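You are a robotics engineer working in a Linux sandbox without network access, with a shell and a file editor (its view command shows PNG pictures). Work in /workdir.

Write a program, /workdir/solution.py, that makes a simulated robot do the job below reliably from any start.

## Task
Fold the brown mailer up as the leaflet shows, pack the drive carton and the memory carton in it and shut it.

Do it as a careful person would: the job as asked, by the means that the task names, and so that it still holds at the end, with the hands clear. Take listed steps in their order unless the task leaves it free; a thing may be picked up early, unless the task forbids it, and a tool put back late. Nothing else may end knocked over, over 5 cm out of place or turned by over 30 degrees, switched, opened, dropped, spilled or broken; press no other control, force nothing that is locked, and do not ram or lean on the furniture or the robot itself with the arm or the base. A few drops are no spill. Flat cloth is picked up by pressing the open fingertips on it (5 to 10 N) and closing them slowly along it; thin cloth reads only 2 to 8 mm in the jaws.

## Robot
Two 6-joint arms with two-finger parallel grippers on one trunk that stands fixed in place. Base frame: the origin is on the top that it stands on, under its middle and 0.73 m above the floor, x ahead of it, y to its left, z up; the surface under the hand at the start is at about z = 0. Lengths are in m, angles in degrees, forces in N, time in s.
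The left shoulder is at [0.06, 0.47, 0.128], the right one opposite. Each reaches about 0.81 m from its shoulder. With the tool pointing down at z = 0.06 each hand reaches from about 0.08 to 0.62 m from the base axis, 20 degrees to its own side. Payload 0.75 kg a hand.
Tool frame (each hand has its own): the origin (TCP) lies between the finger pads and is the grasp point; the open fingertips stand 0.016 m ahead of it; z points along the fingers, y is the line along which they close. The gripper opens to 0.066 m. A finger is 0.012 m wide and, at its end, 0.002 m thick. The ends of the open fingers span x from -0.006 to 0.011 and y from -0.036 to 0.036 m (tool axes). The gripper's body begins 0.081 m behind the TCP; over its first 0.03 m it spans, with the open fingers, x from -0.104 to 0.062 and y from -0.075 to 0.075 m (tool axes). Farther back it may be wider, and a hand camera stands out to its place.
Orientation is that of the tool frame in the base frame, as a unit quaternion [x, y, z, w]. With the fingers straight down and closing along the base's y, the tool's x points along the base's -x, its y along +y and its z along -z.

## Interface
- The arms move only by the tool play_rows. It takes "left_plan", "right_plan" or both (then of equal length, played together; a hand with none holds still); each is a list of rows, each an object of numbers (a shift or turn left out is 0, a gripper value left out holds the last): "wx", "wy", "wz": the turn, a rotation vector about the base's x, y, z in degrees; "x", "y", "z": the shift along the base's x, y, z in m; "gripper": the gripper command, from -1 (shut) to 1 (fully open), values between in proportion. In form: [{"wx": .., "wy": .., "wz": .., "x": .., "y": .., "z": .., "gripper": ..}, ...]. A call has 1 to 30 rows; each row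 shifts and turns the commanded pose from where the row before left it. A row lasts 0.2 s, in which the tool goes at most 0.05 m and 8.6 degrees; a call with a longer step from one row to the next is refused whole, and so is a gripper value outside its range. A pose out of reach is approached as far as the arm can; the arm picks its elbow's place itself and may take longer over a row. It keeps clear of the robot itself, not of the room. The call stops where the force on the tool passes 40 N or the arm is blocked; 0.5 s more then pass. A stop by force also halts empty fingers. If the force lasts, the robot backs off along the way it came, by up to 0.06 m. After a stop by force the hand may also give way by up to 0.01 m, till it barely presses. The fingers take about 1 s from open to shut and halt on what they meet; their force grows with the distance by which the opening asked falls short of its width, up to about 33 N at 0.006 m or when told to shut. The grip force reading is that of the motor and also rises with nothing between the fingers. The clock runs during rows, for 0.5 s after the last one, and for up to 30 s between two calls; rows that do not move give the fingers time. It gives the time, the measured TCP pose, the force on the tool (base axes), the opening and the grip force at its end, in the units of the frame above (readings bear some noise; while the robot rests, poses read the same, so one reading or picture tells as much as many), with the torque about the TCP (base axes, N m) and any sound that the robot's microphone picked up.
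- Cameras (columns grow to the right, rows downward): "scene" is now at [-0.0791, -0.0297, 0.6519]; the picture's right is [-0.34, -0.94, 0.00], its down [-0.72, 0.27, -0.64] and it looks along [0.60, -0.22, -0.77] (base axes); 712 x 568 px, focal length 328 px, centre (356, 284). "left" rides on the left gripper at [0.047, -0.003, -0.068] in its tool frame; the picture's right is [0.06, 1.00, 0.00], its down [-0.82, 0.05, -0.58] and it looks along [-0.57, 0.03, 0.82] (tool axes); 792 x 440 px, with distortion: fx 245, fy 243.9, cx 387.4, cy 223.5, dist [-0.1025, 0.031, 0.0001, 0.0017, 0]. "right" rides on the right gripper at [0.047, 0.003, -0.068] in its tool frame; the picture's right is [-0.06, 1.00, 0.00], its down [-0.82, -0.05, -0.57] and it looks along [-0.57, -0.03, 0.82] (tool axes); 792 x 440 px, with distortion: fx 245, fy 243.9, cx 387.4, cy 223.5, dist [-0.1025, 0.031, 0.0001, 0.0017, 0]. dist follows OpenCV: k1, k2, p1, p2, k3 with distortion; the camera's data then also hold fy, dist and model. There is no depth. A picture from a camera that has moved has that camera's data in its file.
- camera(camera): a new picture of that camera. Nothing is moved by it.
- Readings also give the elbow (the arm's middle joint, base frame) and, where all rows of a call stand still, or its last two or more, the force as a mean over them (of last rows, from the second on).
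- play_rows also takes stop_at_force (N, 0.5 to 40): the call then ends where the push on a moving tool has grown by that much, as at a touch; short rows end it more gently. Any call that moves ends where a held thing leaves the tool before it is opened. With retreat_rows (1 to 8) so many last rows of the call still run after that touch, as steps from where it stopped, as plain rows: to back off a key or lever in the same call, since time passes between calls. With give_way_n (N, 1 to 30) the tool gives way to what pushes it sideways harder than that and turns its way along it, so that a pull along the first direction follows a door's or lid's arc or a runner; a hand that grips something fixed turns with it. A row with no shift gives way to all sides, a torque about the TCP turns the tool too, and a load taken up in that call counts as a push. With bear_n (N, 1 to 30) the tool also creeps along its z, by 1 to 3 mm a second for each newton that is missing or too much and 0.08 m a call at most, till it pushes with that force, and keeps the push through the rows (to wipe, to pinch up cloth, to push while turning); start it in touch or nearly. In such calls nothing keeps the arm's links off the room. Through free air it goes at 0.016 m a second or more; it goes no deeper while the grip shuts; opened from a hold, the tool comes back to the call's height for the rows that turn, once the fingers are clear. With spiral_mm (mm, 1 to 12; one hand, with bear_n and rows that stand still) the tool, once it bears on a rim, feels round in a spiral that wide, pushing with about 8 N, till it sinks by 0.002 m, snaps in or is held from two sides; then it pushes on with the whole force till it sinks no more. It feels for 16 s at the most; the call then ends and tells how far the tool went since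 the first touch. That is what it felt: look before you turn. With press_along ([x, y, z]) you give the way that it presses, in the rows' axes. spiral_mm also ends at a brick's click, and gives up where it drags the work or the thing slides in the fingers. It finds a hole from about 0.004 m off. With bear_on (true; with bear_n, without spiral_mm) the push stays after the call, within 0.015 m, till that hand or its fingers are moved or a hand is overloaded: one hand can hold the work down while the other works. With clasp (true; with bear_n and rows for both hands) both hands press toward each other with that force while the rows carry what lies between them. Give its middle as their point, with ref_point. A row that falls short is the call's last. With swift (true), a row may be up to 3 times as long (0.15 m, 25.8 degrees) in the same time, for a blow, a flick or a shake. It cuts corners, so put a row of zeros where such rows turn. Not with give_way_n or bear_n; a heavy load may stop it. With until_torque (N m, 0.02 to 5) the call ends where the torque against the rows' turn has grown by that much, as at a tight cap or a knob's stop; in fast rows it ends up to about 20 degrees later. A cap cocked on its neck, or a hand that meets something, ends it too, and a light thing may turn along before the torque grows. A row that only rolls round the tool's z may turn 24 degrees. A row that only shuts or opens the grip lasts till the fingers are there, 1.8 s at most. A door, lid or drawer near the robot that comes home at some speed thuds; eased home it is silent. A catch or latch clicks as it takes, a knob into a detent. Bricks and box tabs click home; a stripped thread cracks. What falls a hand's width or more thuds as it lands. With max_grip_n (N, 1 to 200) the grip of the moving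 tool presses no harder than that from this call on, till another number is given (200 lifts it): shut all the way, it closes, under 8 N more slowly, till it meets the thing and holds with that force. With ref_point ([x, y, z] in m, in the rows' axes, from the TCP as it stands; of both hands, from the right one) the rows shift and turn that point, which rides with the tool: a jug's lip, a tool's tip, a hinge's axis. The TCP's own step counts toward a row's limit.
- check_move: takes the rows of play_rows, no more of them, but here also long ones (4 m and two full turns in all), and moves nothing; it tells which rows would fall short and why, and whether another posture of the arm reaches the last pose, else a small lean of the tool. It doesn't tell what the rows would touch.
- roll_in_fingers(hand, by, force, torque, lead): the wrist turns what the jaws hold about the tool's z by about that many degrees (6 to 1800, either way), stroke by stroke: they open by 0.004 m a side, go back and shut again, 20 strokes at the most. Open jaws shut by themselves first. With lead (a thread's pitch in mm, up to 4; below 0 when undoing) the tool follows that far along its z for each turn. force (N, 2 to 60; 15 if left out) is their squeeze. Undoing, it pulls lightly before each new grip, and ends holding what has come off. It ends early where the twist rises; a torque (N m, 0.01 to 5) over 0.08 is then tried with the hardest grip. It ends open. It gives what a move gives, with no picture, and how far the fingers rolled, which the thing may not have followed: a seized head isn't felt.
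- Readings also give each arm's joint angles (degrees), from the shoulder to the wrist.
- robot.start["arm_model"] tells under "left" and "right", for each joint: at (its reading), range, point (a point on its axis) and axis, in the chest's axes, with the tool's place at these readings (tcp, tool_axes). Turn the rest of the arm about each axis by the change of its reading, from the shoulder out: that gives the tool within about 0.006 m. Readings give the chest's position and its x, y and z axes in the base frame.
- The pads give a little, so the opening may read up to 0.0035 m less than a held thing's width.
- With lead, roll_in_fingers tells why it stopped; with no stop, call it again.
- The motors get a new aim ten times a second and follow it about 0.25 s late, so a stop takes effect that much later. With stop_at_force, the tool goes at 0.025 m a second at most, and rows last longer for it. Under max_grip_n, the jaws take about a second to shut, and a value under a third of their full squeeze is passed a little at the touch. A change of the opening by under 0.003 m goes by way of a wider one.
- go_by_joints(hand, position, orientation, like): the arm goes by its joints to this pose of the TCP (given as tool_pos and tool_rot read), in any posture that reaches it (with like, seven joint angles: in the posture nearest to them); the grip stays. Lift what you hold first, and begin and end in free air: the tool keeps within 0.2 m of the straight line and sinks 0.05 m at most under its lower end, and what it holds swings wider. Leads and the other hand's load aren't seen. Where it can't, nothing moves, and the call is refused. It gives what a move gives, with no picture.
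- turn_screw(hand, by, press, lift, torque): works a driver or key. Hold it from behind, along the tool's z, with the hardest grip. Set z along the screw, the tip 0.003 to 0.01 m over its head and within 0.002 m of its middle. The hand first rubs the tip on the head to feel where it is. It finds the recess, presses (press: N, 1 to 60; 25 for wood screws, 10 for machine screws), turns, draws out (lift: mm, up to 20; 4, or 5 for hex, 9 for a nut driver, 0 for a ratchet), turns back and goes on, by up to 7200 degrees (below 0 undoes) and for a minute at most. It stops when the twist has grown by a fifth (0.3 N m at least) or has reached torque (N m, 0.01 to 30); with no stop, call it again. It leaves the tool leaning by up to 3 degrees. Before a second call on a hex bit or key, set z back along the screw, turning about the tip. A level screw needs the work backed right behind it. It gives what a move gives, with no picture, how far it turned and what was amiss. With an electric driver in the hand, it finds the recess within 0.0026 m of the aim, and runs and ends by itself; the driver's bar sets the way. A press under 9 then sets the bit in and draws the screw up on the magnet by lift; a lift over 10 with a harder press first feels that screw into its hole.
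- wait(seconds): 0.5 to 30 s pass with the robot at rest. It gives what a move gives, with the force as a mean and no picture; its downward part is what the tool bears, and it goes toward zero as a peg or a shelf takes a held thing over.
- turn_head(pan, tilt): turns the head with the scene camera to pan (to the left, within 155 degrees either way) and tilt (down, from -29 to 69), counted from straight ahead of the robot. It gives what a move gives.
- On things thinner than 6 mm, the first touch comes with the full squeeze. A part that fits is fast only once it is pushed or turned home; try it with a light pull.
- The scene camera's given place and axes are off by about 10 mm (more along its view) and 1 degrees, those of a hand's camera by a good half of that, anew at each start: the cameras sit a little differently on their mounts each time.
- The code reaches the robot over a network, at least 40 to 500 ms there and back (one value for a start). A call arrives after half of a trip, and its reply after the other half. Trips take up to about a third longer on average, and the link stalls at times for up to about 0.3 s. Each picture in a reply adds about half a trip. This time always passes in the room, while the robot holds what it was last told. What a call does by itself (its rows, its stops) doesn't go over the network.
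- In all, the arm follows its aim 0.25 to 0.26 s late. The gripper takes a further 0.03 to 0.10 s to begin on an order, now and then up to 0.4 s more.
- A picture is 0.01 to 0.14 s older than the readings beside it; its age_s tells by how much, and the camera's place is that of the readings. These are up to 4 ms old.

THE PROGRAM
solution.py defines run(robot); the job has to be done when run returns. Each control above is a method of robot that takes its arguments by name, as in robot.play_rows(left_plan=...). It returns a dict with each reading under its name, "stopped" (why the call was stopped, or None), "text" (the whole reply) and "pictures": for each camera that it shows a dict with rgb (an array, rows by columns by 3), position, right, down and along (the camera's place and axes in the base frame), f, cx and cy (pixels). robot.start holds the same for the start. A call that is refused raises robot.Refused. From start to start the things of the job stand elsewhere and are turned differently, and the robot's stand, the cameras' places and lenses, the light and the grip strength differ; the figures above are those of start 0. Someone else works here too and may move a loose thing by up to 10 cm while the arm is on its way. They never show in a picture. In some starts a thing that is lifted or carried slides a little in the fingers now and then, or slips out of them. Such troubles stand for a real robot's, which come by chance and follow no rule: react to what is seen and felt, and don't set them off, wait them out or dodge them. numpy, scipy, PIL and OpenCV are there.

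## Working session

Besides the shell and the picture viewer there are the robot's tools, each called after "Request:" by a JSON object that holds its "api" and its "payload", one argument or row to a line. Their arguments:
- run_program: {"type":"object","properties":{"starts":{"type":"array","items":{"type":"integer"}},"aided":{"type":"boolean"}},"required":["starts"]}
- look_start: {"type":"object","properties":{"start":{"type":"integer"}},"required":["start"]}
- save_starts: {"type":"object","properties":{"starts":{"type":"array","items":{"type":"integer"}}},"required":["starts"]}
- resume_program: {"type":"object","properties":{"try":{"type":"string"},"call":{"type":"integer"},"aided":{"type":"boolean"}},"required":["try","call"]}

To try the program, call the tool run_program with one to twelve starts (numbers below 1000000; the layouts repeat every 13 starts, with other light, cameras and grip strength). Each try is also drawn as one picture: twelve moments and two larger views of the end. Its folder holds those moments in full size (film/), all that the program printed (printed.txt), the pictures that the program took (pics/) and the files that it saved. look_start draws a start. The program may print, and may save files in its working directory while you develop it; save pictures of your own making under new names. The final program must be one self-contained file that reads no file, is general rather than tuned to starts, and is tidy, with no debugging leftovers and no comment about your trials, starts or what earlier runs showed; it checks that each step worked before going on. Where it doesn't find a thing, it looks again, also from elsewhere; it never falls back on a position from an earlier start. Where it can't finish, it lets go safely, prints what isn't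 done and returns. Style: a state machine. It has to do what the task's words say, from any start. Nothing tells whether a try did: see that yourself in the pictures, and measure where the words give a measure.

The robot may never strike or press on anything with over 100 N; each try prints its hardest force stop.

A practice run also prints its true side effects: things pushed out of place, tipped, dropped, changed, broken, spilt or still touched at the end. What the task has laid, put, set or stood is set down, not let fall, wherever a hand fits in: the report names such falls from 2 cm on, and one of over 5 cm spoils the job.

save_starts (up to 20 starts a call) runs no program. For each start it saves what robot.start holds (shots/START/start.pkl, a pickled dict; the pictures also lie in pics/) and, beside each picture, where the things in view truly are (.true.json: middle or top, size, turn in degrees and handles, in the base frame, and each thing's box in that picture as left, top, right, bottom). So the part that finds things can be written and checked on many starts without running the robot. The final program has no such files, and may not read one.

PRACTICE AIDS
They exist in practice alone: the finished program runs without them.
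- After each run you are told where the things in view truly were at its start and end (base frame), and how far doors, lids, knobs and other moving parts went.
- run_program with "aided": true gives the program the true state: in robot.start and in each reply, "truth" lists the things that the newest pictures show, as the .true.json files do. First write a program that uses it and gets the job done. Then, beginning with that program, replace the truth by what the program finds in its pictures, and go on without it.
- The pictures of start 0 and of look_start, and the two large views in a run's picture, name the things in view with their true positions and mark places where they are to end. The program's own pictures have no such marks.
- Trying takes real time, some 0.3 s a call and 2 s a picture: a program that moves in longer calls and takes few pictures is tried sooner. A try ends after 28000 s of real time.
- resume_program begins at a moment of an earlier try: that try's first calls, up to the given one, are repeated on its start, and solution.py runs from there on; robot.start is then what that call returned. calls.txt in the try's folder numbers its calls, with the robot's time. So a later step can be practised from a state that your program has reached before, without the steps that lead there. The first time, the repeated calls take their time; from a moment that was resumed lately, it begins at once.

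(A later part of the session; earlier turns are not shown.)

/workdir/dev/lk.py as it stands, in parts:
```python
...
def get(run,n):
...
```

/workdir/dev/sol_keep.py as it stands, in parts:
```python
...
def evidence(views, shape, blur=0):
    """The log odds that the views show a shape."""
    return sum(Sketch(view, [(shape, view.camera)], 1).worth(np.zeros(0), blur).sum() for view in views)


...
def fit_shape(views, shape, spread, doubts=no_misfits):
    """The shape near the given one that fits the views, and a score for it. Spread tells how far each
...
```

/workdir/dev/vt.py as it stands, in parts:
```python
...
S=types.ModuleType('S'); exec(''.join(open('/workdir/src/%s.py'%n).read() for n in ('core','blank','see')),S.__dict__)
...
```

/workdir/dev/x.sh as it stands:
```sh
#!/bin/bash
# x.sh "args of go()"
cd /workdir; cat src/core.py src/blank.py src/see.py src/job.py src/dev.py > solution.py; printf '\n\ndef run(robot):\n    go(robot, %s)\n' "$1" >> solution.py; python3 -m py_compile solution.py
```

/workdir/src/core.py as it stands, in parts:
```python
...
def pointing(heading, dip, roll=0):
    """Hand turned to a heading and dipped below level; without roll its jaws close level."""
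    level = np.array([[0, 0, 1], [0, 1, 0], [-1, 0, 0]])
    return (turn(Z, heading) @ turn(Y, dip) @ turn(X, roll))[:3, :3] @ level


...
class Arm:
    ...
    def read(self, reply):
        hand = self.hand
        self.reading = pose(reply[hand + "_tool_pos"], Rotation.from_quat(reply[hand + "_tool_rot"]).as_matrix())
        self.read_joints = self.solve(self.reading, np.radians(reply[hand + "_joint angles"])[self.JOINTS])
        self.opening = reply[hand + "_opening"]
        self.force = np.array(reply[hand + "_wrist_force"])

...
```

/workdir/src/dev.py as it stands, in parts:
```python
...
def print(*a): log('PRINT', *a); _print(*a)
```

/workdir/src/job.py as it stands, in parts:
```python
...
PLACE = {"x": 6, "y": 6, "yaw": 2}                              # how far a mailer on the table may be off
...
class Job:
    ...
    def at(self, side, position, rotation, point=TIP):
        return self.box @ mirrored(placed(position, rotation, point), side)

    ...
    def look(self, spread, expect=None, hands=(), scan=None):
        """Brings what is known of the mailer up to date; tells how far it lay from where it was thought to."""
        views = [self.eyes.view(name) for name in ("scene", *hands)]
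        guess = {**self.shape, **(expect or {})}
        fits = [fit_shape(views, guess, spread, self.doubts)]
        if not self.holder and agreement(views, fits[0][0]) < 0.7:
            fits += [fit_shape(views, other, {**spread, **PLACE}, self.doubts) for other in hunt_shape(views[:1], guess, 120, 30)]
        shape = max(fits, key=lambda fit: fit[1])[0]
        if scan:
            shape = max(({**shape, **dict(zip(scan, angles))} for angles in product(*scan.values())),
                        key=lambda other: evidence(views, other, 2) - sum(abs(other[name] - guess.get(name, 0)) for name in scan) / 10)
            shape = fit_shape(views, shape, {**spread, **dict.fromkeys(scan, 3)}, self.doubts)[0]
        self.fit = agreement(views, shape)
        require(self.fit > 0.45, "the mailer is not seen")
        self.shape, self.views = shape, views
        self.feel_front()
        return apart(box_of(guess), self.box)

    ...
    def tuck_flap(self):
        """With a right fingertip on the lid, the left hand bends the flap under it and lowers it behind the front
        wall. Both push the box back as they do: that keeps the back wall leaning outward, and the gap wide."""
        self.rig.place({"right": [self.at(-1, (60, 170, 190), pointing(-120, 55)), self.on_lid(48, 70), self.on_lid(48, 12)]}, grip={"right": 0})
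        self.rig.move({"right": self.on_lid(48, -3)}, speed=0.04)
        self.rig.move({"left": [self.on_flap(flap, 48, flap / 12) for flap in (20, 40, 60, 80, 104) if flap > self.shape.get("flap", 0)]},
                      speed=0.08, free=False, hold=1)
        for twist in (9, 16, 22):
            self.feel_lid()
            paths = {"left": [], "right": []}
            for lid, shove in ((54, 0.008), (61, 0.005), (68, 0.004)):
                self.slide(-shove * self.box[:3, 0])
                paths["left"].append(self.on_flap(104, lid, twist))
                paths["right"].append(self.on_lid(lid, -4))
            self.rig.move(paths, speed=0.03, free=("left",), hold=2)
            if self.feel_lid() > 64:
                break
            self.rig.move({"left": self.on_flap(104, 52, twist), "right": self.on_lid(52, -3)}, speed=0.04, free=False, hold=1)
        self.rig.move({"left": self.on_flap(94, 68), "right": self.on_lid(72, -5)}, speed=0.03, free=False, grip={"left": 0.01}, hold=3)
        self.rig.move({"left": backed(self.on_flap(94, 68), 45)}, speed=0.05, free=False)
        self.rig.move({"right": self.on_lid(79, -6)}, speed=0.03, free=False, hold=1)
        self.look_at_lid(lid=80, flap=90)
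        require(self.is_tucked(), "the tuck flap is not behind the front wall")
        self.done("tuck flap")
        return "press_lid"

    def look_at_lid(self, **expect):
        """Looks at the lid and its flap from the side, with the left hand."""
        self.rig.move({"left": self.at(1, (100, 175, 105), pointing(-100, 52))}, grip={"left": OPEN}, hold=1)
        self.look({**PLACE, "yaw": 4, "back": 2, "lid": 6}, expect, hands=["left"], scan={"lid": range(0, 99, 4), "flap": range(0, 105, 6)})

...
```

View /workdir/pics/a.png

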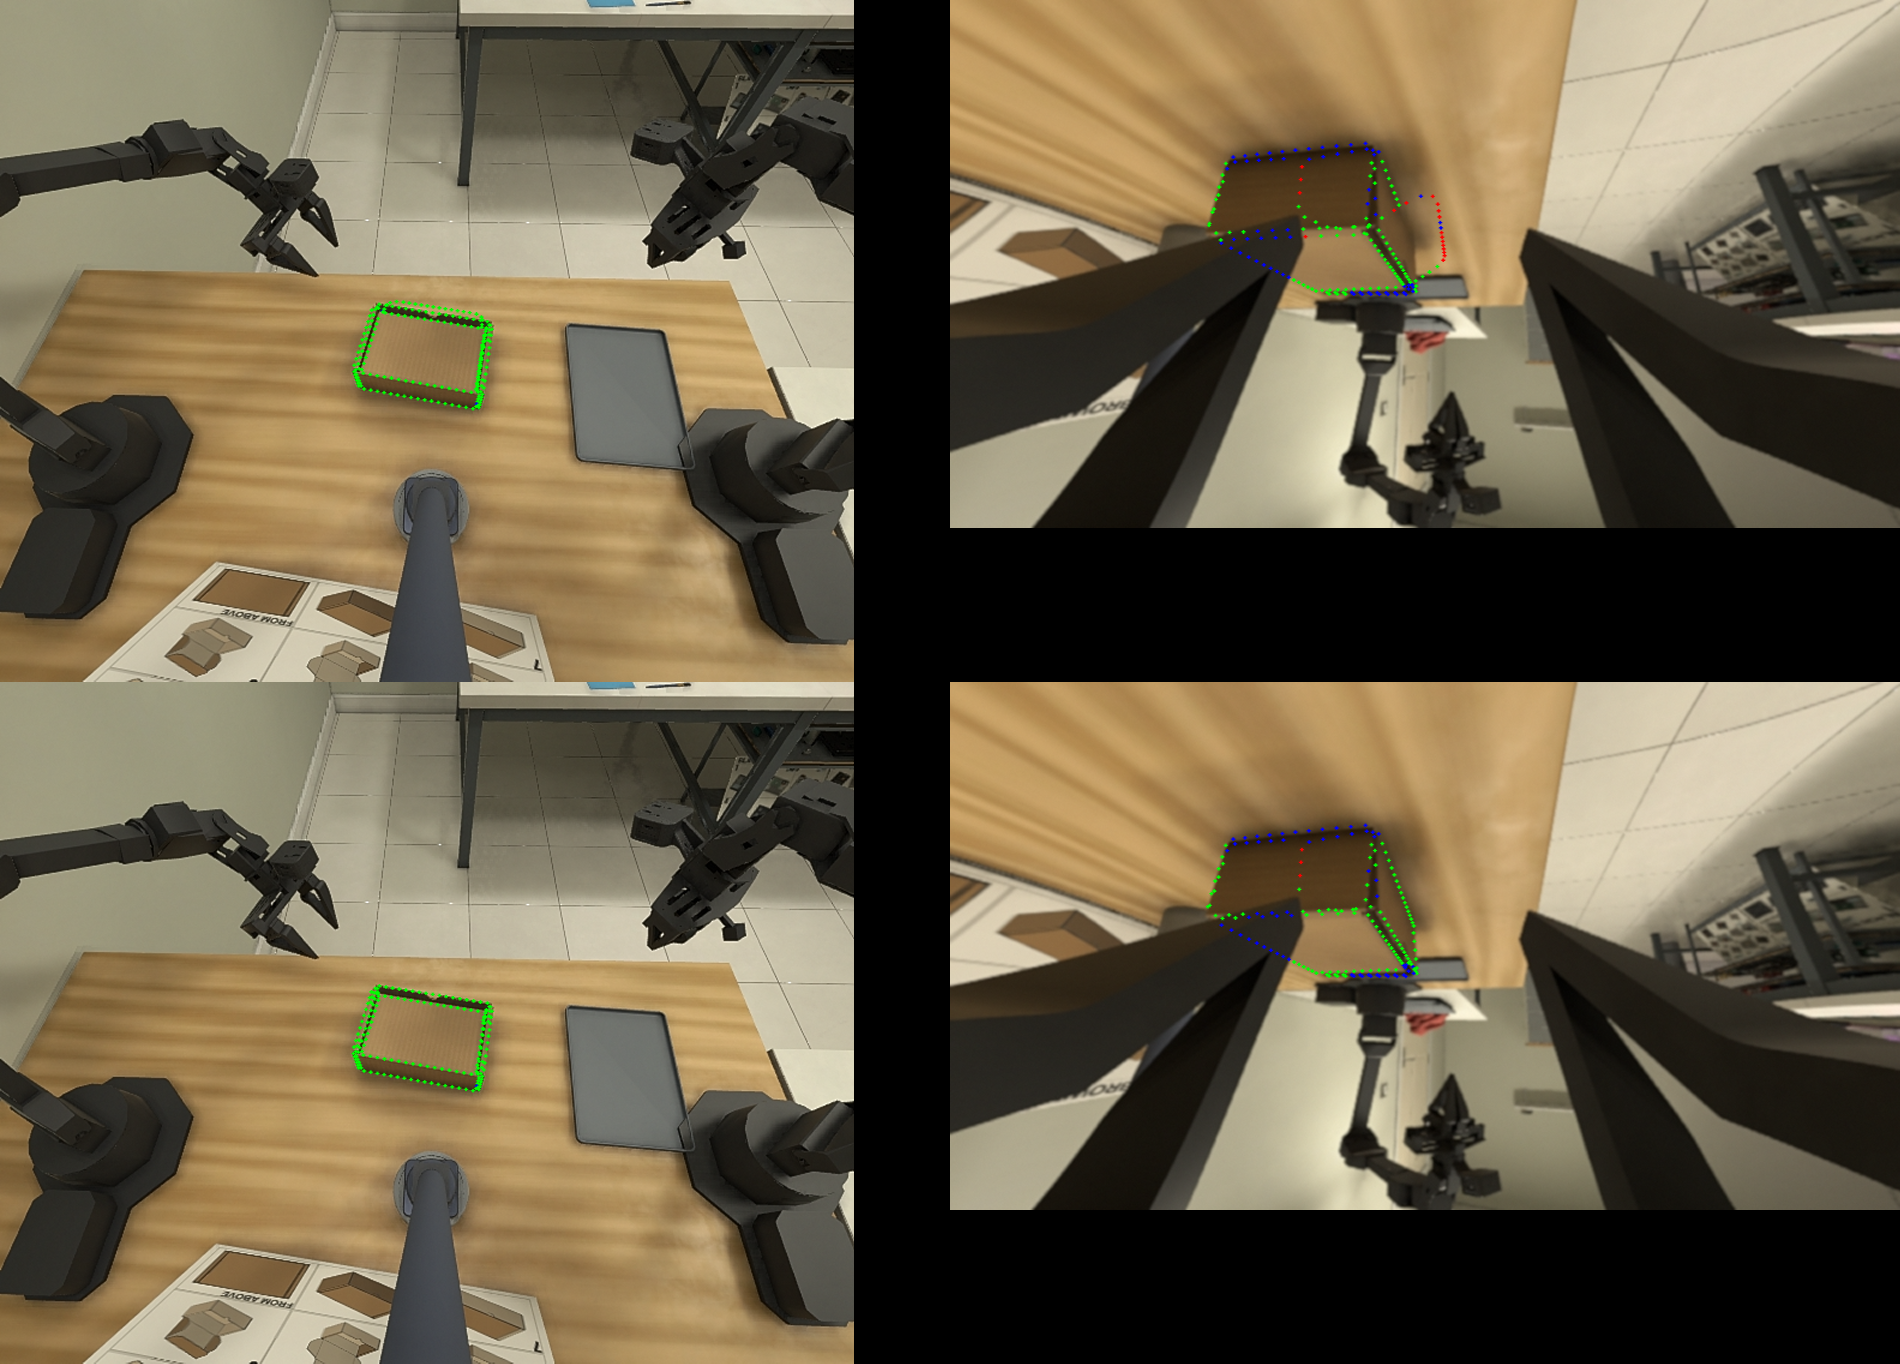

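```bash
cd /workdir && python3 - <<'E'
import re
s=open('src/job.py').read()
s=s.replace("key=lambda other: evidence(views, other, 2) - sum(","key=lambda other: evidence(views[-1:], other, 2) - sum(")
s=s.replace("self.at(1, (100, 175, 105), pointing(-100, 52))}, grip","self.at(1, (95, 135, 135), pointing(-100, 45))}, grip")
s=s.replace("self.look_at_lid(lid=80, flap=90)","self.look_at_lid(back=88, lid=74, flap=94)")
s=s.replace('''self.look({**PLACE, "yaw": 4, "back": 2, "lid": 6}, expect''','''self.look({**PLACE, "yaw": 5, "back": 1, "lid": 4}, expect''')
open('src/job.py','w').write(s)
E
dev/x.sh ""; GAP=.015 python3 dev/dry.py
cat > /tmp/t.py <<'E'
import sys; sys.path.insert(0,'/workdir/dev')
from lk import *
from itertools import product
for n,ex in ((393,dict(back=88,lid=74,flap=94)),(411,{}),(425,{})):
    d,views=get('092_start23',n); guess={**d['guess'],**ex}; spread={'x':6,'y':6,'yaw':5,'back':1,'lid':4}; scan=d['scan']
    shape=S.fit_shape(views,guess,spread)[0]
    sc=sorted(((S.evidence(views[-1:],{**shape,**dict(zip(scan,a))},2)-sum(abs(x-guess[k]) for k,x in zip(scan,a))/10,a) for a in product(*scan.values())),reverse=True)
    print(n,{k:round(shape[k],1) for k in spread},[(round(float(s)),a) for s,a in sc[:3]],[(round(float(s)),a) for s,a in sc if a[1]<70][:2])
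E
python3 /tmp/t.py
```

```text
The mailer is folded, packed and shut.
3 WARN survey+3 right elbow 497
5 WARN survey+17 left elbow 501 right elbow 501
11 WARN survey+19 left elbow 501 right elbow 501
35 WARN grip_front+8 l.cam/l.fe
36 WARN grip_front+9 l.cam/l.fe
37 WARN grip_front+11 l.cam/l.fe
40 WARN raise_back+7 right body low 10
74 WARN seat_tabs+6 gap 3 L.d405/R.wrist row 7/11
75 WARN seat_tabs+8 gap 8 L.d405/R.wrist row 0/8
80 WARN hand_over+7 left elbow 523
83 WARN push_ear+14 l.cam/l.w l.rail/l.w
104 WARN seat_tabs+6 gap 10 L.rail/R.rail row 7/10
108 WARN leave_wall+5 left elbow 502
141 WARN fetch+11 right elbow 527
142 WARN fetch+11 right elbow 523
143 WARN fetch+21 right elbow 502
146 WARN fetch+26 right elbow 524
147 WARN stow+5 right elbow 516
156 WARN fold_wings+6 left elbow 504 right elbow 503
159 WARN fold_wings+12 gap 8 L.d405/R.d405 row 4/23
160 WARN fold_wings+14 gap 14 L.rail/R.rail row 5/15
176 WARN tuck_flap+14 r.rail/Flap
177 WARN tuck_flap+18 r.rail/Flap
179 WARN tuck_flap+20 r.rail/Flap
PRINT The mailer is folded, packed and shut.

393 {'x': np.float64(232.6), 'y': np.float64(18.1), 'yaw': np.float64(-10.2), 'back': np.float64(87.2), 'lid': np.float64(73.4)} [(110, (92, 84)), (102, (72, 12)), (101, (76, 0))] [(102, (72, 12)), (101, (76, 0))]
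411 {'x': np.float64(232.7), 'y': np.float64(14.7), 'yaw': np.float64(-10.2), 'back': np.float64(86.7), 'lid': np.float64(94.7)} [(118, (96, 90)), (117, (96, 96)), (116, (96, 84))] [(108, (96, 60)), (106, (96, 66))]
425 {'x': np.float64(231.9), 'y': np.float64(14.4), 'yaw': np.float64(-10.6), 'back': np.float64(87.4), 'lid': np.float64(95.1)} [(121, (96, 96)), (121, (96, 78)), (120, (96, 84))] [(118, (96, 60)), (116, (96, 66))]
```

```bash
cd /workdir && dev/x.sh "verbose=('tuck_flap',), cams=('left',)"
```

```text
(no output)
```

Request:
{"api": "run_program", "payload": {
  "starts": [13,14,15,17,19,20,21,22,25,29],
  "aided": true
}}

```text
start 13: the program ran to its end; ended at 720 s after 356 calls; force stops 1, the hardest at 40 N; side effects: none; picture: runs/093_start13/film.png
truly, at the start (base frame, m): brown mailer middle [0.326, 0.081, 0.002], turned 98.0 degrees; drive carton middle [0.239, -0.296, 0.013], turned -128.0 degrees; brown mailer inside top [0.322, 0.081, 0.003], turned 98.0 degrees; memory carton middle [0.318, -0.357, 0.013], turned -128.0 degrees; brown mailer front wall middle [0.415, 0.095, 0.002], turned to 0.0 degrees (shut 90.0, open 0.0); brown mailer left outer wall middle [0.344, -0.047, 0.002], turned to -0.0 degrees (shut 90.0, open 0.0); brown mailer left front ear middle [0.431, -0.025, 0.002], turned to -0.0 degrees (shut 90.0, open 0.0); brown mailer back wall middle [0.236, 0.068, 0.002], turned to -0.0 degrees (shut 90.0, open 0.0); brown mailer left wall top middle [0.35, -0.082, 0.002], turned to 0.0 degrees (shut 90.0, open 0.0); brown mailer left back ear middle [0.255, -0.051, 0.002], turned to 0.0 degrees (shut 90.0, open 0.0); brown mailer left inner wall middle [0.355, -0.116, 0.002], turned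 to 0.0 degrees (shut 90.0, open 0.0); brown mailer right outer wall middle [0.307, 0.21, 0.002], turned to -0.0 degrees (shut 90.0, open 0.0); brown mailer right front ear middle [0.396, 0.214, 0.002], turned to -0.0 degrees (shut 90.0, open 0.0); brown mailer right back ear middle [0.22, 0.188, 0.002], turned to 0.0 degrees (shut 90.0, open 0.0); brown mailer lid middle [0.148, 0.055, 0.002], turned to -0.0 degrees (shut 90.0, open 0.0); brown mailer right wall top middle [0.302, 0.245, 0.002], turned to 0.0 degrees (shut 90.0, open 0.0)
truly, at the end (base frame, m): brown mailer middle [0.224, 0.017, 0.002], turned 76.0 degrees; order tray middle [0.278, -0.326, 0.006], turned -128.0 degrees; brown mailer right wall top middle [0.247, 0.11, 0.065], turned to 81.3 degrees (shut 90.0, open 0.0); brown mailer right outer wall middle [0.247, 0.113, 0.033], turned to 89.6 degrees (shut 90.0, open 0.0); brown mailer right inner wall middle [0.246, 0.106, 0.035], turned to 98.0 degrees (shut 90.0, open 0.0); brown mailer right front ear middle [0.282, 0.101, 0.035], turned to 89.9 degrees (shut 90.0, open 0.0); brown mailer left wall top middle [0.202, -0.075, 0.065], turned to 79.0 degrees (shut 90.0, open 0.0); brown mailer left front ear middle [0.237, -0.084, 0.035], turned to 89.8 degrees (shut 90.0, open 0.0); brown mailer left outer wall middle [0.201, -0.078, 0.033], turned to 89.6 degrees (shut 90.0, open 0.0); brown mailer left inner wall middle [0.203, -0.072, 0.035], turned to 100.3 degrees (shut 90.0, open 0.0); brown mailer left lid wing middle [0.201, -0.067, 0.039], turned to 89.0 degrees (shut 90.0, open 0.0); brown mailer lid middle [0.222, 0.018, 0.062], turned to 93.1 degrees (shut 90.0, open 0.0); brown mailer back wall middle [0.166, 0.031, 0.033],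 turned to 89.2 degrees (shut 90.0, open 0.0); brown mailer tuck flap middle [0.278, 0.004, 0.032], turned to 86.1 degrees (shut 90.0, open 0.0); brown mailer front wall middle [0.285, 0.002, 0.033], turned to 83.3 degrees (shut 90.0, open 0.0)
truly, parts that move: brown mailer front wall turns from 90 (shut) to 0 (open) degrees: 0 at the start, 0 to 89.3 on the way, 83.3 at the end; brown mailer left outer wall turns from 90 (shut) to 0 (open) degrees: -0 at the start, -0.3 to 90.4 on the way, 89.6 at the end; brown mailer left front ear turns from 90 (shut) to 0 (open) degrees: -0 at the start, -0 to 164.4 on the way, 89.8 at the end; brown mailer back wall turns from 90 (shut) to 0 (open) degrees: -0 at the start, -0.1 to 129 on the way, 89.2 at the end; brown mailer left wall top turns from 90 (shut) to 0 (open) degrees: 0 at the start, 0 to 99 on the way, 79 at the end; brown mailer left back ear turns from 90 (shut) to 0 (open) degrees: 0 at the start, 0 to 150.5 on the way, 89.5 at the end; brown mailer left inner wall turns from 90 (shut) to 0 (open) degrees: 0 at the start, -0.1 to 106.5 on the way, 100.3 at the end; brown mailer right outer wall turns from 90 (shut) to 0 (open) degrees: -0 at the start, -5.6 to 90.4 on the way, 89.6 at the end
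grip_front: the front wall is not gripped
grip_front: the mailer has been moved
The mailer is folded, packed and shut.

start 14: the program ran to its end; ended at 731 s after 343 calls; force stops 0; side effects: none; picture: runs/093_start14/film.png
truly, at the start (base frame, m): brown mailer middle [0.221, 0.018, 0.002], turned 58.0 degrees; drive carton middle [0.23, -0.295, 0.013], turned -134.0 degrees; brown mailer inside top [0.218, 0.02, 0.003], turned 58.0 degrees; memory carton middle [0.302, -0.365, 0.013], turned -134.0 degrees; order tray middle [0.266, -0.33, 0.006], turned -134.0 degrees; brown mailer right inner wall middle [0.327, 0.187, 0.002], turned to 0.0 degrees (shut 90.0, open 0.0); brown mailer right wall top middle [0.309, 0.158, 0.002], turned to 0.0 degrees (shut 90.0, open 0.0); brown mailer left front ear middle [0.232, -0.132, 0.002], turned to -0.0 degrees (shut 90.0, open 0.0); brown mailer right back ear middle [0.21, 0.168, 0.002], turned to 0.0 degrees (shut 90.0, open 0.0); brown mailer right outer wall middle [0.29, 0.128, 0.002], turned to -0.0 degrees (shut 90.0, open 0.0); brown mailer left inner wall middle [0.115, -0.15, 0.002], turned to 0.0 degrees (shut 90.0, open 0.0); brown mailer right lid wing middle [0.127, 0.208, 0.002], turned to 0.0 degrees (shut 90.0, open 0.0); brown mailer left wall top middle [0.133, -0.121, 0.002], turned to 0.0 degrees (shut 90.0, open 0.0); brown mailer left outer wall middle [0.152, -0.092, 0.002], turned to -0.0 degrees (shut 90.0, open 0.0); brown mailer right front ear middle [0.361, 0.074, 0.002], turned to -0.0 degrees (shut 90.0, open 0.0)
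truly, at the end (base frame, m): brown mailer middle [0.231, -0.039, 0.002], turned 73.0 degrees; order tray middle [0.27, -0.333, 0.006], turned -136.0 degrees; brown mailer left wall top middle [0.203, -0.13, 0.065], turned to 81.3 degrees (shut 90.0, open 0.0); brown mailer left front ear middle [0.238, -0.141, 0.035], turned to 89.9 degrees (shut 90.0, open 0.0); brown mailer left outer wall middle [0.202, -0.133, 0.033], turned to 89.6 degrees (shut 90.0, open 0.0); brown mailer left inner wall middle [0.204, -0.126, 0.035], turned to 98.0 degrees (shut 90.0, open 0.0); brown mailer left lid wing middle [0.202, -0.122, 0.039], turned to 89.0 degrees (shut 90.0, open 0.0); brown mailer right wall top middle [0.259, 0.052, 0.065], turned to 79.5 degrees (shut 90.0, open 0.0); brown mailer right outer wall middle [0.26, 0.055, 0.033], turned to 89.6 degrees (shut 90.0, open 0.0); brown mailer front wall middle [0.291, -0.057, 0.033], turned to 83.3 degrees (shut 90.0, open 0.0); brown mailer right inner wall middle [0.258, 0.048, 0.035], turned to 99.8 degrees (shut 90.0, open 0.0); brown mailer tuck flap middle [0.284, -0.055, 0.032], turned to 85.5 degrees (shut 90.0, open 0.0); brown mailer lid middle [0.228, -0.038, 0.062], turned to 93.7 degrees (shut 90.0, open 0.0); brown mailer right front ear middle [0.294, 0.041, 0.035], turned to 89.9 degrees (shut 90.0, open 0.0); brown mailer back wall middle [0.174, -0.021, 0.033], turned to 88.6 degrees (shut 90.0, open 0.0)
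truly, parts that move: brown mailer right inner wall turns from 90 (shut) to 0 (open) degrees: 0 at the start, 0 to 109.9 on the way, 99.8 at the end; brown mailer right wall top turns from 90 (shut) to 0 (open) degrees: 0 at the start, 0 to 89.7 on the way, 79.5 at the end; brown mailer left front ear turns from 90 (shut) to 0 (open) degrees: -0 at the start, -0 to 165 on the way, 89.9 at the end; brown mailer right back ear turns from 90 (shut) to 0 (open) degrees: 0 at the start, 0 to 149.8 on the way, 89.5 at the end; brown mailer right outer wall turns from 90 (shut) to 0 (open) degrees: -0 at the start, -7.4 to 90.4 on the way, 89.6 at the end; brown mailer left inner wall turns from 90 (shut) to 0 (open) degrees: 0 at the start, -0.1 to 109.9 on the way, 98 at the end; brown mailer right lid wing turns from 90 (shut) to 0 (open) degrees: 0 at the start, 0 to 95.3 on the way, 89 at the end; brown mailer left wall top turns from 90 (shut) to 0 (open) degrees: 0 at the start, 0 to 99.5 on the way, 81.3 at the end
tuck_flap: the tuck flap is not behind the front wall
grip_flap: the tuck flap is not gripped
The mailer is folded, packed and shut.

start 15: the program ran to its end; ended at 806 s after 398 calls; force stops 2, the hardest at 48 N; side effects: none; picture: runs/093_start15/film.png
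truly, at the start (base frame, m): brown mailer middle [0.324, 0.054, 0.002], turned 74.0 degrees; drive carton middle [0.316, -0.419, 0.013], turned 103.0 degrees; brown mailer inside top [0.32, 0.056, 0.003], turned 74.0 degrees; memory carton middle [0.218, -0.441, 0.013], turned 103.0 degrees; order tray middle [0.267, -0.43, 0.006], turned 103.0 degrees; brown mailer right inner wall middle [0.378, 0.246, 0.002], turned to 0.0 degrees (shut 90.0, open 0.0); brown mailer right wall top middle [0.369, 0.213, 0.002], turned to 0.0 degrees (shut 90.0, open 0.0); brown mailer right outer wall middle [0.359, 0.18, 0.002], turned to -0.0 degrees (shut 90.0, open 0.0); brown mailer right back ear middle [0.271, 0.195, 0.002], turned to 0.0 degrees (shut 90.0, open 0.0); brown mailer left inner wall middle [0.269, -0.137, 0.002], turned to 0.0 degrees (shut 90.0, open 0.0); brown mailer right front ear middle [0.443, 0.147, 0.002], turned to -0.0 degrees (shut 90.0, open 0.0); brown mailer left wall top middle [0.279, -0.104, 0.002], turned to 0.0 degrees (shut 90.0, open 0.0); brown mailer right lid wing middle [0.181, 0.21, 0.002], turned to 0.0 degrees (shut 90.0, open 0.0); brown mailer left front ear middle [0.376, -0.086, 0.002], turned to -0.0 degrees (shut 90.0, open 0.0)
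truly, at the end (base frame, m): brown mailer middle [0.251, -0.002, 0.002], turned 89.0 degrees; drive carton middle [0.246, 0.029, 0.012], turned -1.0 degrees; brown mailer inside top [0.247, -0.002, 0.003], turned 89.0 degrees; memory carton middle [0.223, -0.44, 0.013], turned 103.0 degrees; brown mailer right lid wing middle [0.187, 0.109, 0.123], turned to 0.7 degrees (shut 90.0, open 0.0); brown mailer left lid wing middle [0.184, -0.112, 0.123], turned to 0.9 degrees (shut 90.0, open 0.0); brown mailer right wall top middle [0.252, 0.093, 0.065], turned to 79.4 degrees (shut 90.0, open 0.0); brown mailer left wall top middle [0.249, -0.098, 0.065], turned to 79.6 degrees (shut 90.0, open 0.0); order tray middle [0.271, -0.429, 0.006], turned 103.0 degrees; brown mailer left front ear middle [0.285, -0.098, 0.034], turned to 89.5 degrees (shut 90.0, open 0.0); brown mailer right front ear middle [0.288, 0.092, 0.034], turned to 89.5 degrees (shut 90.0, open 0.0); brown mailer right outer wall middle [0.252, 0.096, 0.033], turned to 89.6 degrees (shut 90.0, open 0.0); brown mailer left outer wall middle [0.249, -0.101, 0.033], turned to 89.6 degrees (shut 90.0, open 0.0); brown mailer right inner wall middle [0.252, 0.089, 0.035], turned to 99.9 degrees (shut 90.0, open 0.0); brown mailer left inner wall middle [0.249, -0.094, 0.035], turned to 99.6 degrees (shut 90.0, open 0.0); brown mailer right back ear middle [0.218, 0.093, 0.033], turned to 89.5 degrees (shut 90.0, open 0.0)
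truly, parts that move: brown mailer right inner wall turns from 90 (shut) to 0 (open) degrees: 0 at the start, 0 to 110.1 on the way, 99.9 at the end; brown mailer right wall top turns from 90 (shut) to 0 (open) degrees: 0 at the start, 0 to 86.3 on the way, 79.4 at the end; brown mailer right outer wall turns from 90 (shut) to 0 (open) degrees: -0 at the start, -8.3 to 90.5 on the way, 89.6 at the end; brown mailer right back ear turns from 90 (shut) to 0 (open) degrees: 0 at the start, 0 to 158.3 on the way, 89.5 at the end; brown mailer left inner wall turns from 90 (shut) to 0 (open) degrees: 0 at the start, 0 to 112.5 on the way, 99.6 at the end; brown mailer right front ear turns from 90 (shut) to 0 (open) degrees: -0 at the start, -0 to 157.1 on the way, 89.5 at the end; brown mailer left wall top turns from 90 (shut) to 0 (open) degrees: 0 at the start, 0 to 98.9 on the way, 79.6 at the end; brown mailer right lid wing turns from 90 (shut) to 0 (open) degrees: 0 at the start, 0 to 0.8 on the way, 0.7 at the end
grip_front: the front wall is not gripped
grip_front: the mailer has been moved
grip_front: the mailer has been moved
grip_front: the front wall is not gripped
fetch: the drive carton is not gripped
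fetch: a hand does not get where it should: right hand out of reach, approached as far as the arm can: row 1 (row 1: the arm would meet the robot's body; short by 0.004 m and 1.0 degrees)
fetch: a hand does not get where it should: right hand out of reach, approached as far as the arm can: row 1 (row 1: the arm would meet the robot's body; short by 0.008 m and 0.0 degrees)
fetch: a hand does not get where it should: right hand out of reach, approached as far as the arm can: row 1 (row 1: the arm would meet the robot's body; short by 0.008 m and 1.0 degrees)
fetch: a hand does not get where it should: right hand out of reach, approached as far as the arm can: row 1 (row 1: the arm would meet the robot's body; short by 0.004 m and 1.0 degrees)
Not done: memory carton, lid wings, tuck flap, lid

start 17: the program ran to its end; ended at 750 s after 316 calls; force stops 0; side effects: none; picture: runs/093_start17/film.png
truly, at the start (base frame, m): brown mailer middle [0.24, 0.087, 0.002], turned 93.0 degrees; drive carton middle [0.236, -0.3, 0.013], turned -154.0 degrees; brown mailer inside top [0.236, 0.087, 0.003], turned 93.0 degrees; memory carton middle [0.28, -0.39, 0.013], turned -154.0 degrees; brown mailer front wall middle [0.33, 0.092, 0.002], turned to 0.0 degrees (shut 90.0, open 0.0); brown mailer left front ear middle [0.336, -0.029, 0.002], turned to -0.0 degrees (shut 90.0, open 0.0); order tray middle [0.258, -0.345, 0.006], turned -154.0 degrees; brown mailer left outer wall middle [0.247, -0.043, 0.002], turned to -0.0 degrees (shut 90.0, open 0.0); brown mailer right front ear middle [0.322, 0.213, 0.002], turned to -0.0 degrees (shut 90.0, open 0.0); brown mailer left wall top middle [0.249, -0.077, 0.002], turned to 0.0 degrees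 (shut 90.0, open 0.0); brown mailer left inner wall middle [0.251, -0.112, 0.002], turned to 0.0 degrees (shut 90.0, open 0.0); brown mailer right outer wall middle [0.232, 0.217, 0.002], turned to -0.0 degrees (shut 90.0, open 0.0); brown mailer back wall middle [0.149, 0.082, 0.002], turned to -0.0 degrees (shut 90.0, open 0.0); brown mailer left back ear middle [0.158, -0.039, 0.002], turned to 0.0 degrees (shut 90.0, open 0.0); brown mailer right wall top middle [0.23, 0.252, 0.002], turned to 0.0 degrees (shut 90.0, open 0.0); brown mailer right back ear middle [0.144, 0.203, 0.002], turned to 0.0 degrees (shut 90.0, open 0.0)
truly, at the end (base frame, m): brown mailer middle [0.227, 0.02, 0.002], turned 77.0 degrees; order tray middle [0.258, -0.345, 0.006], turned -154.0 degrees; brown mailer right wall top middle [0.248, 0.113, 0.065], turned to 79.1 degrees (shut 90.0, open 0.0); brown mailer right outer wall middle [0.249, 0.116, 0.033], turned to 89.6 degrees (shut 90.0, open 0.0); brown mailer right inner wall middle [0.247, 0.109, 0.035], turned to 100.1 degrees (shut 90.0, open 0.0); brown mailer right front ear middle [0.284, 0.105, 0.035], turned to 89.9 degrees (shut 90.0, open 0.0); brown mailer left wall top middle [0.205, -0.072, 0.065], turned to 79.4 degrees (shut 90.0, open 0.0); brown mailer left front ear middle [0.241, -0.08, 0.035], turned to 89.9 degrees (shut 90.0, open 0.0); brown mailer left outer wall middle [0.205, -0.076, 0.033], turned to 89.6 degrees (shut 90.0, open 0.0); brown mailer left inner wall middle [0.206, -0.069, 0.035], turned to 99.9 degrees (shut 90.0, open 0.0); brown mailer lid middle [0.224, 0.021, 0.062], turned to 93.8 degrees (shut 90.0, open 0.0); brown mailer back wall middle [0.168, 0.034, 0.033], turned to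 88.5 degrees (shut 90.0, open 0.0); brown mailer tuck flap middle [0.28, 0.008, 0.032], turned to 85.4 degrees (shut 90.0, open 0.0); brown mailer front wall middle [0.288, 0.006, 0.033], turned to 83.1 degrees (shut 90.0, open 0.0)
truly, parts that move: brown mailer front wall turns from 90 (shut) to 0 (open) degrees: 0 at the start, 0 to 89.5 on the way, 83.1 at the end; brown mailer left front ear turns from 90 (shut) to 0 (open) degrees: -0 at the start, -1.4 to 165 on the way, 89.9 at the end; brown mailer left outer wall turns from 90 (shut) to 0 (open) degrees: -0 at the start, -0.5 to 90.5 on the way, 89.6 at the end; brown mailer right front ear turns from 90 (shut) to 0 (open) degrees: -0 at the start, -0 to 151.8 on the way, 89.9 at the end; brown mailer left wall top turns from 90 (shut) to 0 (open) degrees: 0 at the start, 0 to 99 on the way, 79.4 at the end; brown mailer left inner wall turns from 90 (shut) to 0 (open) degrees: 0 at the start, 0 to 114.1 on the way, 99.9 at the end; brown mailer right outer wall turns from 90 (shut) to 0 (open) degrees: -0 at the start, -6.9 to 90.4 on the way, 89.6 at the end; brown mailer back wall turns from 90 (shut) to 0 (open) degrees: -0 at the start, -0.1 to 126.5 on the way, 88.5 at the end
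The mailer is folded, packed and shut.

start 19: the program ran to its end; ended at 706 s after 351 calls; force stops 0; side effects: none; picture: runs/093_start19/film.png
truly, at the start (base frame, m): brown mailer middle [0.252, 0.035, 0.002], turned 128.0 degrees; drive carton middle [0.238, -0.41, 0.013], turned 0.0 degrees; brown mailer inside top [0.249, 0.033, 0.003], turned 128.0 degrees; memory carton middle [0.238, -0.31, 0.013], turned 0.0 degrees; brown mailer left outer wall middle [0.333, -0.067, 0.002], turned to -0.0 degrees (shut 90.0, open 0.0); brown mailer left back ear middle [0.258, -0.115, 0.002], turned to 0.0 degrees (shut 90.0, open 0.0); brown mailer left wall top middle [0.355, -0.094, 0.002], turned to 0.0 degrees (shut 90.0, open 0.0); brown mailer back wall middle [0.181, -0.021, 0.002], turned to -0.0 degrees (shut 90.0, open 0.0); brown mailer left front ear middle [0.398, -0.004, 0.002], turned to -0.0 degrees (shut 90.0, open 0.0); brown mailer front wall middle [0.323, 0.091, 0.002], turned to 0.0 degrees (shut 90.0, open 0.0); brown mailer left inner wall middle [0.376, -0.121, 0.002], turned to 0.0 degrees (shut 90.0, open 0.0); brown mailer left lid wing middle [0.18, -0.163, 0.002], turned to 0.0 degrees (shut 90.0, open 0.0); brown mailer lid middle [0.112, -0.077, 0.002], turned to -0.0 degrees (shut 90.0, open 0.0); brown mailer right outer wall middle [0.172, 0.137, 0.002], turned to -0.0 degrees (shut 90.0, open 0.0); brown mailer right back ear middle [0.107, 0.074, 0.002], turned to 0.0 degrees (shut 90.0, open 0.0); brown mailer right front ear middle [0.247, 0.185, 0.002], turned to -0.0 degrees (shut 90.0, open 0.0)
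truly, at the end (base frame, m): brown mailer middle [0.25, -0.016, 0.002], turned 79.0 degrees; order tray middle [0.238, -0.36, 0.006], turned 0.0 degrees; brown mailer left wall top middle [0.232, -0.11, 0.065], turned to 81.0 degrees (shut 90.0, open 0.0); brown mailer left front ear middle [0.268, -0.117, 0.035], turned to 89.9 degrees (shut 90.0, open 0.0); brown mailer left outer wall middle [0.232, -0.113, 0.033], turned to 89.6 degrees (shut 90.0, open 0.0); brown mailer right wall top middle [0.268, 0.077, 0.065], turned to 80.1 degrees (shut 90.0, open 0.0); brown mailer left inner wall middle [0.233, -0.106, 0.035], turned to 98.3 degrees (shut 90.0, open 0.0); brown mailer right outer wall middle [0.268, 0.08, 0.033], turned to 89.6 degrees (shut 90.0, open 0.0); brown mailer right inner wall middle [0.267, 0.073, 0.035], turned to 99.2 degrees (shut 90.0, open 0.0); brown mailer right front ear middle [0.303, 0.07, 0.035], turned to 89.9 degrees (shut 90.0, open 0.0); brown mailer lid middle [0.248, -0.016, 0.062], turned to 93.1 degrees (shut 90.0, open 0.0); brown mailer front wall middle [0.312, -0.028, 0.033], turned to 83.3 degrees (shut 90.0, open 0.0); brown mailer tuck flap middle [0.304, -0.027, 0.032], turned to 86.1 degrees (shut 90.0, open 0.0); brown mailer back wall middle [0.192, -0.005, 0.033], turned to 89.2 degrees (shut 90.0, open 0.0)
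truly, parts that move: brown mailer left outer wall turns from 90 (shut) to 0 (open) degrees: -0 at the start, -2.6 to 90.4 on the way, 89.6 at the end; brown mailer left back ear turns from 90 (shut) to 0 (open) degrees: 0 at the start, 0 to 149 on the way, 89.5 at the end; brown mailer left wall top turns from 90 (shut) to 0 (open) degrees: 0 at the start, 0 to 98.5 on the way, 81 at the end; brown mailer back wall turns from 90 (shut) to 0 (open) degrees: -0 at the start, -0.1 to 127.8 on the way, 89.2 at the end; brown mailer left front ear turns from 90 (shut) to 0 (open) degrees: -0 at the start, -3 to 164.4 on the way, 89.9 at the end; brown mailer front wall turns from 90 (shut) to 0 (open) degrees: 0 at the start, 0 to 89.5 on the way, 83.3 at the end; brown mailer left inner wall turns from 90 (shut) to 0 (open) degrees: 0 at the start, 0 to 110.4 on the way, 98.3 at the end; brown mailer left lid wing turns from 90 (shut) to 0 (open) degrees: 0 at the start, 0 to 93.8 on the way, 89 at the end
fetch: the memory carton has been moved
tuck_flap: the tuck flap is not behind the front wall
The mailer is folded, packed and shut.

start 20: the program ran to its end; ended at 892 s after 457 calls; force stops 0; side effects: none; picture: runs/093_start20/film.png
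truly, at the start (base frame, m): brown mailer middle [0.337, 0.013, 0.002], turned 102.0 degrees; drive carton middle [0.238, -0.361, 0.013], turned -138.0 degrees; brown mailer inside top [0.333, 0.012, 0.003], turned 102.0 degrees; memory carton middle [0.305, -0.435, 0.013], turned -138.0 degrees; order tray middle [0.271, -0.398, 0.006], turned -138.0 degrees; brown mailer left inner wall middle [0.377, -0.182, 0.002], turned to 0.0 degrees (shut 90.0, open 0.0); brown mailer right inner wall middle [0.297, 0.208, 0.002], turned to 0.0 degrees (shut 90.0, open 0.0); brown mailer left wall top middle [0.37, -0.149, 0.002], turned to 0.0 degrees (shut 90.0, open 0.0); brown mailer right wall top middle [0.304, 0.175, 0.002], turned to 0.0 degrees (shut 90.0, open 0.0); brown mailer right front ear middle [0.4, 0.15, 0.002], turned to -0.0 degrees (shut 90.0, open 0.0); brown mailer left back ear middle [0.274, -0.124, 0.002], turned to 0.0 degrees (shut 90.0, open 0.0); brown mailer left outer wall middle [0.363, -0.114, 0.002], turned to -0.0 degrees (shut 90.0, open 0.0); brown mailer right outer wall middle [0.311, 0.14, 0.002], turned to -0.0 degrees (shut 90.0, open 0.0); brown mailer left lid wing middle [0.182, -0.131, 0.002], turned to 0.0 degrees (shut 90.0, open 0.0)
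truly, at the end (base frame, m): brown mailer middle [0.226, 0.002, 0.002], turned 79.0 degrees; order tray middle [0.271, -0.398, 0.006], turned -138.0 degrees; brown mailer right wall top middle [0.244, 0.095, 0.065], turned to 80.0 degrees (shut 90.0, open 0.0); brown mailer right outer wall middle [0.245, 0.099, 0.033], turned to 89.6 degrees (shut 90.0, open 0.0); brown mailer right front ear middle [0.28, 0.088, 0.035], turned to 89.6 degrees (shut 90.0, open 0.0); brown mailer right inner wall middle [0.243, 0.092, 0.035], turned to 99.2 degrees (shut 90.0, open 0.0); brown mailer left wall top middle [0.208, -0.091, 0.065], turned to 82.1 degrees (shut 90.0, open 0.0); brown mailer left front ear middle [0.243, -0.098, 0.035], turned to 89.8 degrees (shut 90.0, open 0.0); brown mailer left outer wall middle [0.207, -0.095, 0.033], turned to 89.6 degrees (shut 90.0, open 0.0); brown mailer left inner wall middle [0.208, -0.088, 0.034], turned to 97.2 degrees (shut 90.0, open 0.0); brown mailer left lid wing middle [0.202, -0.082, 0.039], turned to 89.0 degrees (shut 90.0, open 0.0); brown mailer lid middle [0.219, 0.003, 0.062], turned to 96.8 degrees (shut 90.0, open 0.0); brown mailer front wall middle [0.287, -0.01, 0.033], turned to 83.3 degrees (shut 90.0, open 0.0); brown mailer tuck flap middle [0.278, -0.008, 0.032], turned to 82.0 degrees (shut 90.0, open 0.0); brown mailer back wall middle [0.165, 0.014, 0.033], turned to 85.5 degrees (shut 90.0, open 0.0)
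truly, parts that move: brown mailer left inner wall turns from 90 (shut) to 0 (open) degrees: 0 at the start, -0.1 to 111.1 on the way, 97.2 at the end; brown mailer right inner wall turns from 90 (shut) to 0 (open) degrees: 0 at the start, -0.1 to 110 on the way, 99.2 at the end; brown mailer left wall top turns from 90 (shut) to 0 (open) degrees: 0 at the start, 0 to 98.7 on the way, 82.1 at the end; brown mailer right wall top turns from 90 (shut) to 0 (open) degrees: 0 at the start, 0 to 90 on the way, 80 at the end; brown mailer right front ear turns from 90 (shut) to 0 (open) degrees: -0 at the start, -0 to 154.1 on the way, 89.6 at the end; brown mailer left back ear turns from 90 (shut) to 0 (open) degrees: 0 at the start, 0 to 145.1 on the way, 89.5 at the end; brown mailer left outer wall turns from 90 (shut) to 0 (open) degrees: -0 at the start, -2.7 to 90.4 on the way, 89.6 at the end; brown mailer right outer wall turns from 90 (shut) to 0 (open) degrees: -0 at the start, -3.6 to 90.4 on the way, 89.6 at the end
grip_front: the front wall is not gripped
grip_front: the mailer has been moved
tuck_flap: the tuck flap is not behind the front wall
The mailer is folded, packed and shut.

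start 21: the program ran to its end; ended at 757 s after 330 calls; force stops 0; side effects: none; picture: runs/093_start21/film.png
truly, at the start (base frame, m): brown mailer middle [0.331, 0.002, 0.002], turned 82.0 degrees; drive carton middle [0.315, -0.391, 0.013], turned 81.0 degrees; brown mailer inside top [0.327, 0.003, 0.003], turned 82.0 degrees; memory carton middle [0.216, -0.375, 0.013], turned 81.0 degrees; brown mailer back wall middle [0.241, 0.014, 0.002], turned to -0.0 degrees (shut 90.0, open 0.0); brown mailer front wall middle [0.42, -0.01, 0.002], turned to 0.0 degrees (shut 90.0, open 0.0); brown mailer left back ear middle [0.226, -0.106, 0.002], turned to 0.0 degrees (shut 90.0, open 0.0); brown mailer left outer wall middle [0.313, -0.127, 0.002], turned to -0.0 degrees (shut 90.0, open 0.0); brown mailer right back ear middle [0.259, 0.134, 0.002], turned to 0.0 degrees (shut 90.0, open 0.0); brown mailer right outer wall middle [0.348, 0.131, 0.002], turned to -0.0 degrees (shut 90.0, open 0.0); brown mailer lid middle [0.153, 0.026, 0.002], turned to -0.0 degrees (shut 90.0, open 0.0); brown mailer left wall top middle [0.309, -0.161, 0.002], turned to 0.0 degrees (shut 90.0, open 0.0); brown mailer right wall top middle [0.353, 0.166, 0.002], turned to 0.0 degrees (shut 90.0, open 0.0); brown mailer left front ear middle [0.403, -0.13, 0.002], turned to -0.0 degrees (shut 90.0, open 0.0); brown mailer right front ear middle [0.435, 0.11, 0.002], turned to -0.0 degrees (shut 90.0, open 0.0); brown mailer left lid wing middle [0.138, -0.083, 0.002], turned to 0.0 degrees (shut 90.0, open 0.0)
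truly, at the end (base frame, m): brown mailer middle [0.24, 0.014, 0.002], turned 77.0 degrees; brown mailer right wall top middle [0.261, 0.107, 0.065], turned to 80.3 degrees (shut 90.0, open 0.0); order tray middle [0.265, -0.383, 0.006], turned 81.0 degrees; brown mailer right outer wall middle [0.262, 0.11, 0.033], turned to 89.6 degrees (shut 90.0, open 0.0); brown mailer right inner wall middle [0.26, 0.103, 0.035], turned to 98.9 degrees (shut 90.0, open 0.0); brown mailer right front ear middle [0.296, 0.099, 0.035], turned to 89.8 degrees (shut 90.0, open 0.0); brown mailer left wall top middle [0.219, -0.079, 0.065], turned to 79.7 degrees (shut 90.0, open 0.0); brown mailer left front ear middle [0.255, -0.086, 0.035], turned to 89.8 degrees (shut 90.0, open 0.0); brown mailer left outer wall middle [0.219, -0.082, 0.033], turned to 89.6 degrees (shut 90.0, open 0.0); brown mailer left inner wall middle [0.22, -0.075, 0.035], turned to 99.5 degrees (shut 90.0, open 0.0); brown mailer lid middle [0.235, 0.015, 0.062], turned to 95.3 degrees (shut 90.0, open 0.0); brown mailer back wall middle [0.181, 0.027, 0.033], turned to 87.0 degrees (shut 90.0, open 0.0); brown mailer tuck flap middle [0.293, 0.002, 0.032], turned to 83.6 degrees (shut 90.0, open 0.0); brown mailer front wall middle [0.301, 0.001, 0.033], turned to 83.2 degrees (shut 90.0, open 0.0)
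truly, parts that move: brown mailer back wall turns from 90 (shut) to 0 (open) degrees: -0 at the start, -0 to 124.4 on the way, 87 at the end; brown mailer front wall turns from 90 (shut) to 0 (open) degrees: 0 at the start, 0 to 90.9 on the way, 83.2 at the end; brown mailer left back ear turns from 90 (shut) to 0 (open) degrees: 0 at the start, 0 to 151.5 on the way, 89.5 at the end; brown mailer left outer wall turns from 90 (shut) to 0 (open) degrees: -0 at the start, -1.3 to 90.4 on the way, 89.6 at the end; brown mailer right back ear turns from 90 (shut) to 0 (open) degrees: 0 at the start, 0 to 156.6 on the way, 89.5 at the end; brown mailer right outer wall turns from 90 (shut) to 0 (open) degrees: -0 at the start, -7 to 90.4 on the way, 89.6 at the end; brown mailer lid turns from 90 (shut) to 0 (open) degrees: -0 at the start, -4.4 to 95.4 on the way, 95.3 at the end; brown mailer left wall top turns from 90 (shut) to 0 (open) degrees: 0 at the start, 0 to 99.1 on the way, 79.7 at the end
grip_front: the front wall is not gripped
The mailer is folded, packed and shut.

start 22: the program ran to its end; ended at 739 s after 341 calls; force stops 0; side effects: none; picture: runs/093_start22/film.png
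truly, at the start (base frame, m): brown mailer middle [0.237, 0.065, 0.002], turned 115.0 degrees; drive carton middle [0.278, -0.294, 0.013], turned 156.0 degrees; brown mailer inside top [0.233, 0.064, 0.003], turned 115.0 degrees; memory carton middle [0.237, -0.386, 0.013], turned 156.0 degrees; brown mailer left outer wall middle [0.291, -0.053, 0.002], turned to -0.0 degrees (shut 90.0, open 0.0); brown mailer left wall top middle [0.305, -0.085, 0.002], turned to 0.0 degrees (shut 90.0, open 0.0); brown mailer left front ear middle [0.368, -0.008, 0.002], turned to -0.0 degrees (shut 90.0, open 0.0); brown mailer left inner wall middle [0.32, -0.116, 0.002], turned to 0.0 degrees (shut 90.0, open 0.0); brown mailer left back ear middle [0.206, -0.082, 0.002], turned to 0.0 degrees (shut 90.0, open 0.0); brown mailer front wall middle [0.319, 0.103, 0.002], turned to 0.0 degrees (shut 90.0, open 0.0); brown mailer back wall middle [0.154, 0.028, 0.002], turned to -0.0 degrees (shut 90.0, open 0.0); order tray middle [0.257, -0.34, 0.006], turned 156.0 degrees; brown mailer left lid wing middle [0.119, -0.11, 0.002], turned to 0.0 degrees (shut 90.0, open 0.0); brown mailer lid middle [0.073, -0.01, 0.002], turned to -0.0 degrees (shut 90.0, open 0.0); brown mailer right outer wall middle [0.182, 0.183, 0.002], turned to -0.0 degrees (shut 90.0, open 0.0); brown mailer right front ear middle [0.267, 0.213, 0.002], turned to -0.0 degrees (shut 90.0, open 0.0)
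truly, at the end (base frame, m): brown mailer middle [0.223, 0.017, 0.002], turned 77.0 degrees; order tray middle [0.257, -0.34, 0.006], turned 156.0 degrees; brown mailer right wall top middle [0.244, 0.109, 0.065], turned to 79.0 degrees (shut 90.0, open 0.0); brown mailer right outer wall middle [0.245, 0.113, 0.033], turned to 89.6 degrees (shut 90.0, open 0.0); brown mailer right inner wall middle [0.243, 0.106, 0.035], turned to 100.2 degrees (shut 90.0, open 0.0); brown mailer right front ear middle [0.279, 0.101, 0.035], turned to 89.7 degrees (shut 90.0, open 0.0); brown mailer left wall top middle [0.201, -0.076, 0.065], turned to 81.6 degrees (shut 90.0, open 0.0); brown mailer left front ear middle [0.237, -0.084, 0.035], turned to 89.9 degrees (shut 90.0, open 0.0); brown mailer left outer wall middle [0.2, -0.079, 0.033], turned to 89.6 degrees (shut 90.0, open 0.0); brown mailer left inner wall middle [0.202, -0.072, 0.035], turned to 97.6 degrees (shut 90.0, open 0.0); brown mailer left lid wing middle [0.201, -0.068, 0.039], turned to 89.0 degrees (shut 90.0, open 0.0); brown mailer lid middle [0.221, 0.017, 0.062], turned to 92.5 degrees (shut 90.0, open 0.0); brown mailer tuck flap middle [0.277, 0.004, 0.032], turned to 86.7 degrees (shut 90.0, open 0.0); brown mailer back wall middle [0.165, 0.03, 0.033], turned to 89.8 degrees (shut 90.0, open 0.0); brown mailer front wall middle [0.284, 0.002, 0.033], turned to 83.3 degrees (shut 90.0, open 0.0)
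truly, parts that move: brown mailer left outer wall turns from 90 (shut) to 0 (open) degrees: -0 at the start, -2.7 to 90.4 on the way, 89.6 at the end; brown mailer left wall top turns from 90 (shut) to 0 (open) degrees: 0 at the start, -0.1 to 99.1 on the way, 81.6 at the end; brown mailer left front ear turns from 90 (shut) to 0 (open) degrees: -0 at the start, -3.7 to 166.7 on the way, 89.9 at the end; brown mailer left inner wall turns from 90 (shut) to 0 (open) degrees: 0 at the start, -0.2 to 109.9 on the way, 97.6 at the end; brown mailer left back ear turns from 90 (shut) to 0 (open) degrees: 0 at the start, 0 to 147.9 on the way, 89.5 at the end; brown mailer front wall turns from 90 (shut) to 0 (open) degrees: 0 at the start, 0 to 88.8 on the way, 83.3 at the end; brown mailer back wall turns from 90 (shut) to 0 (open) degrees: -0 at the start, -0.1 to 127.4 on the way, 89.8 at the end; brown mailer left lid wing turns from 90 (shut) to 0 (open) degrees: 0 at the start, -0.2 to 92.3 on the way, 89 at the end
The mailer is folded, packed and shut.

start 25: the program ran to its end; ended at 706 s after 325 calls; force stops 1, the hardest at 40 N; side effects: none; picture: runs/093_start25/film.png
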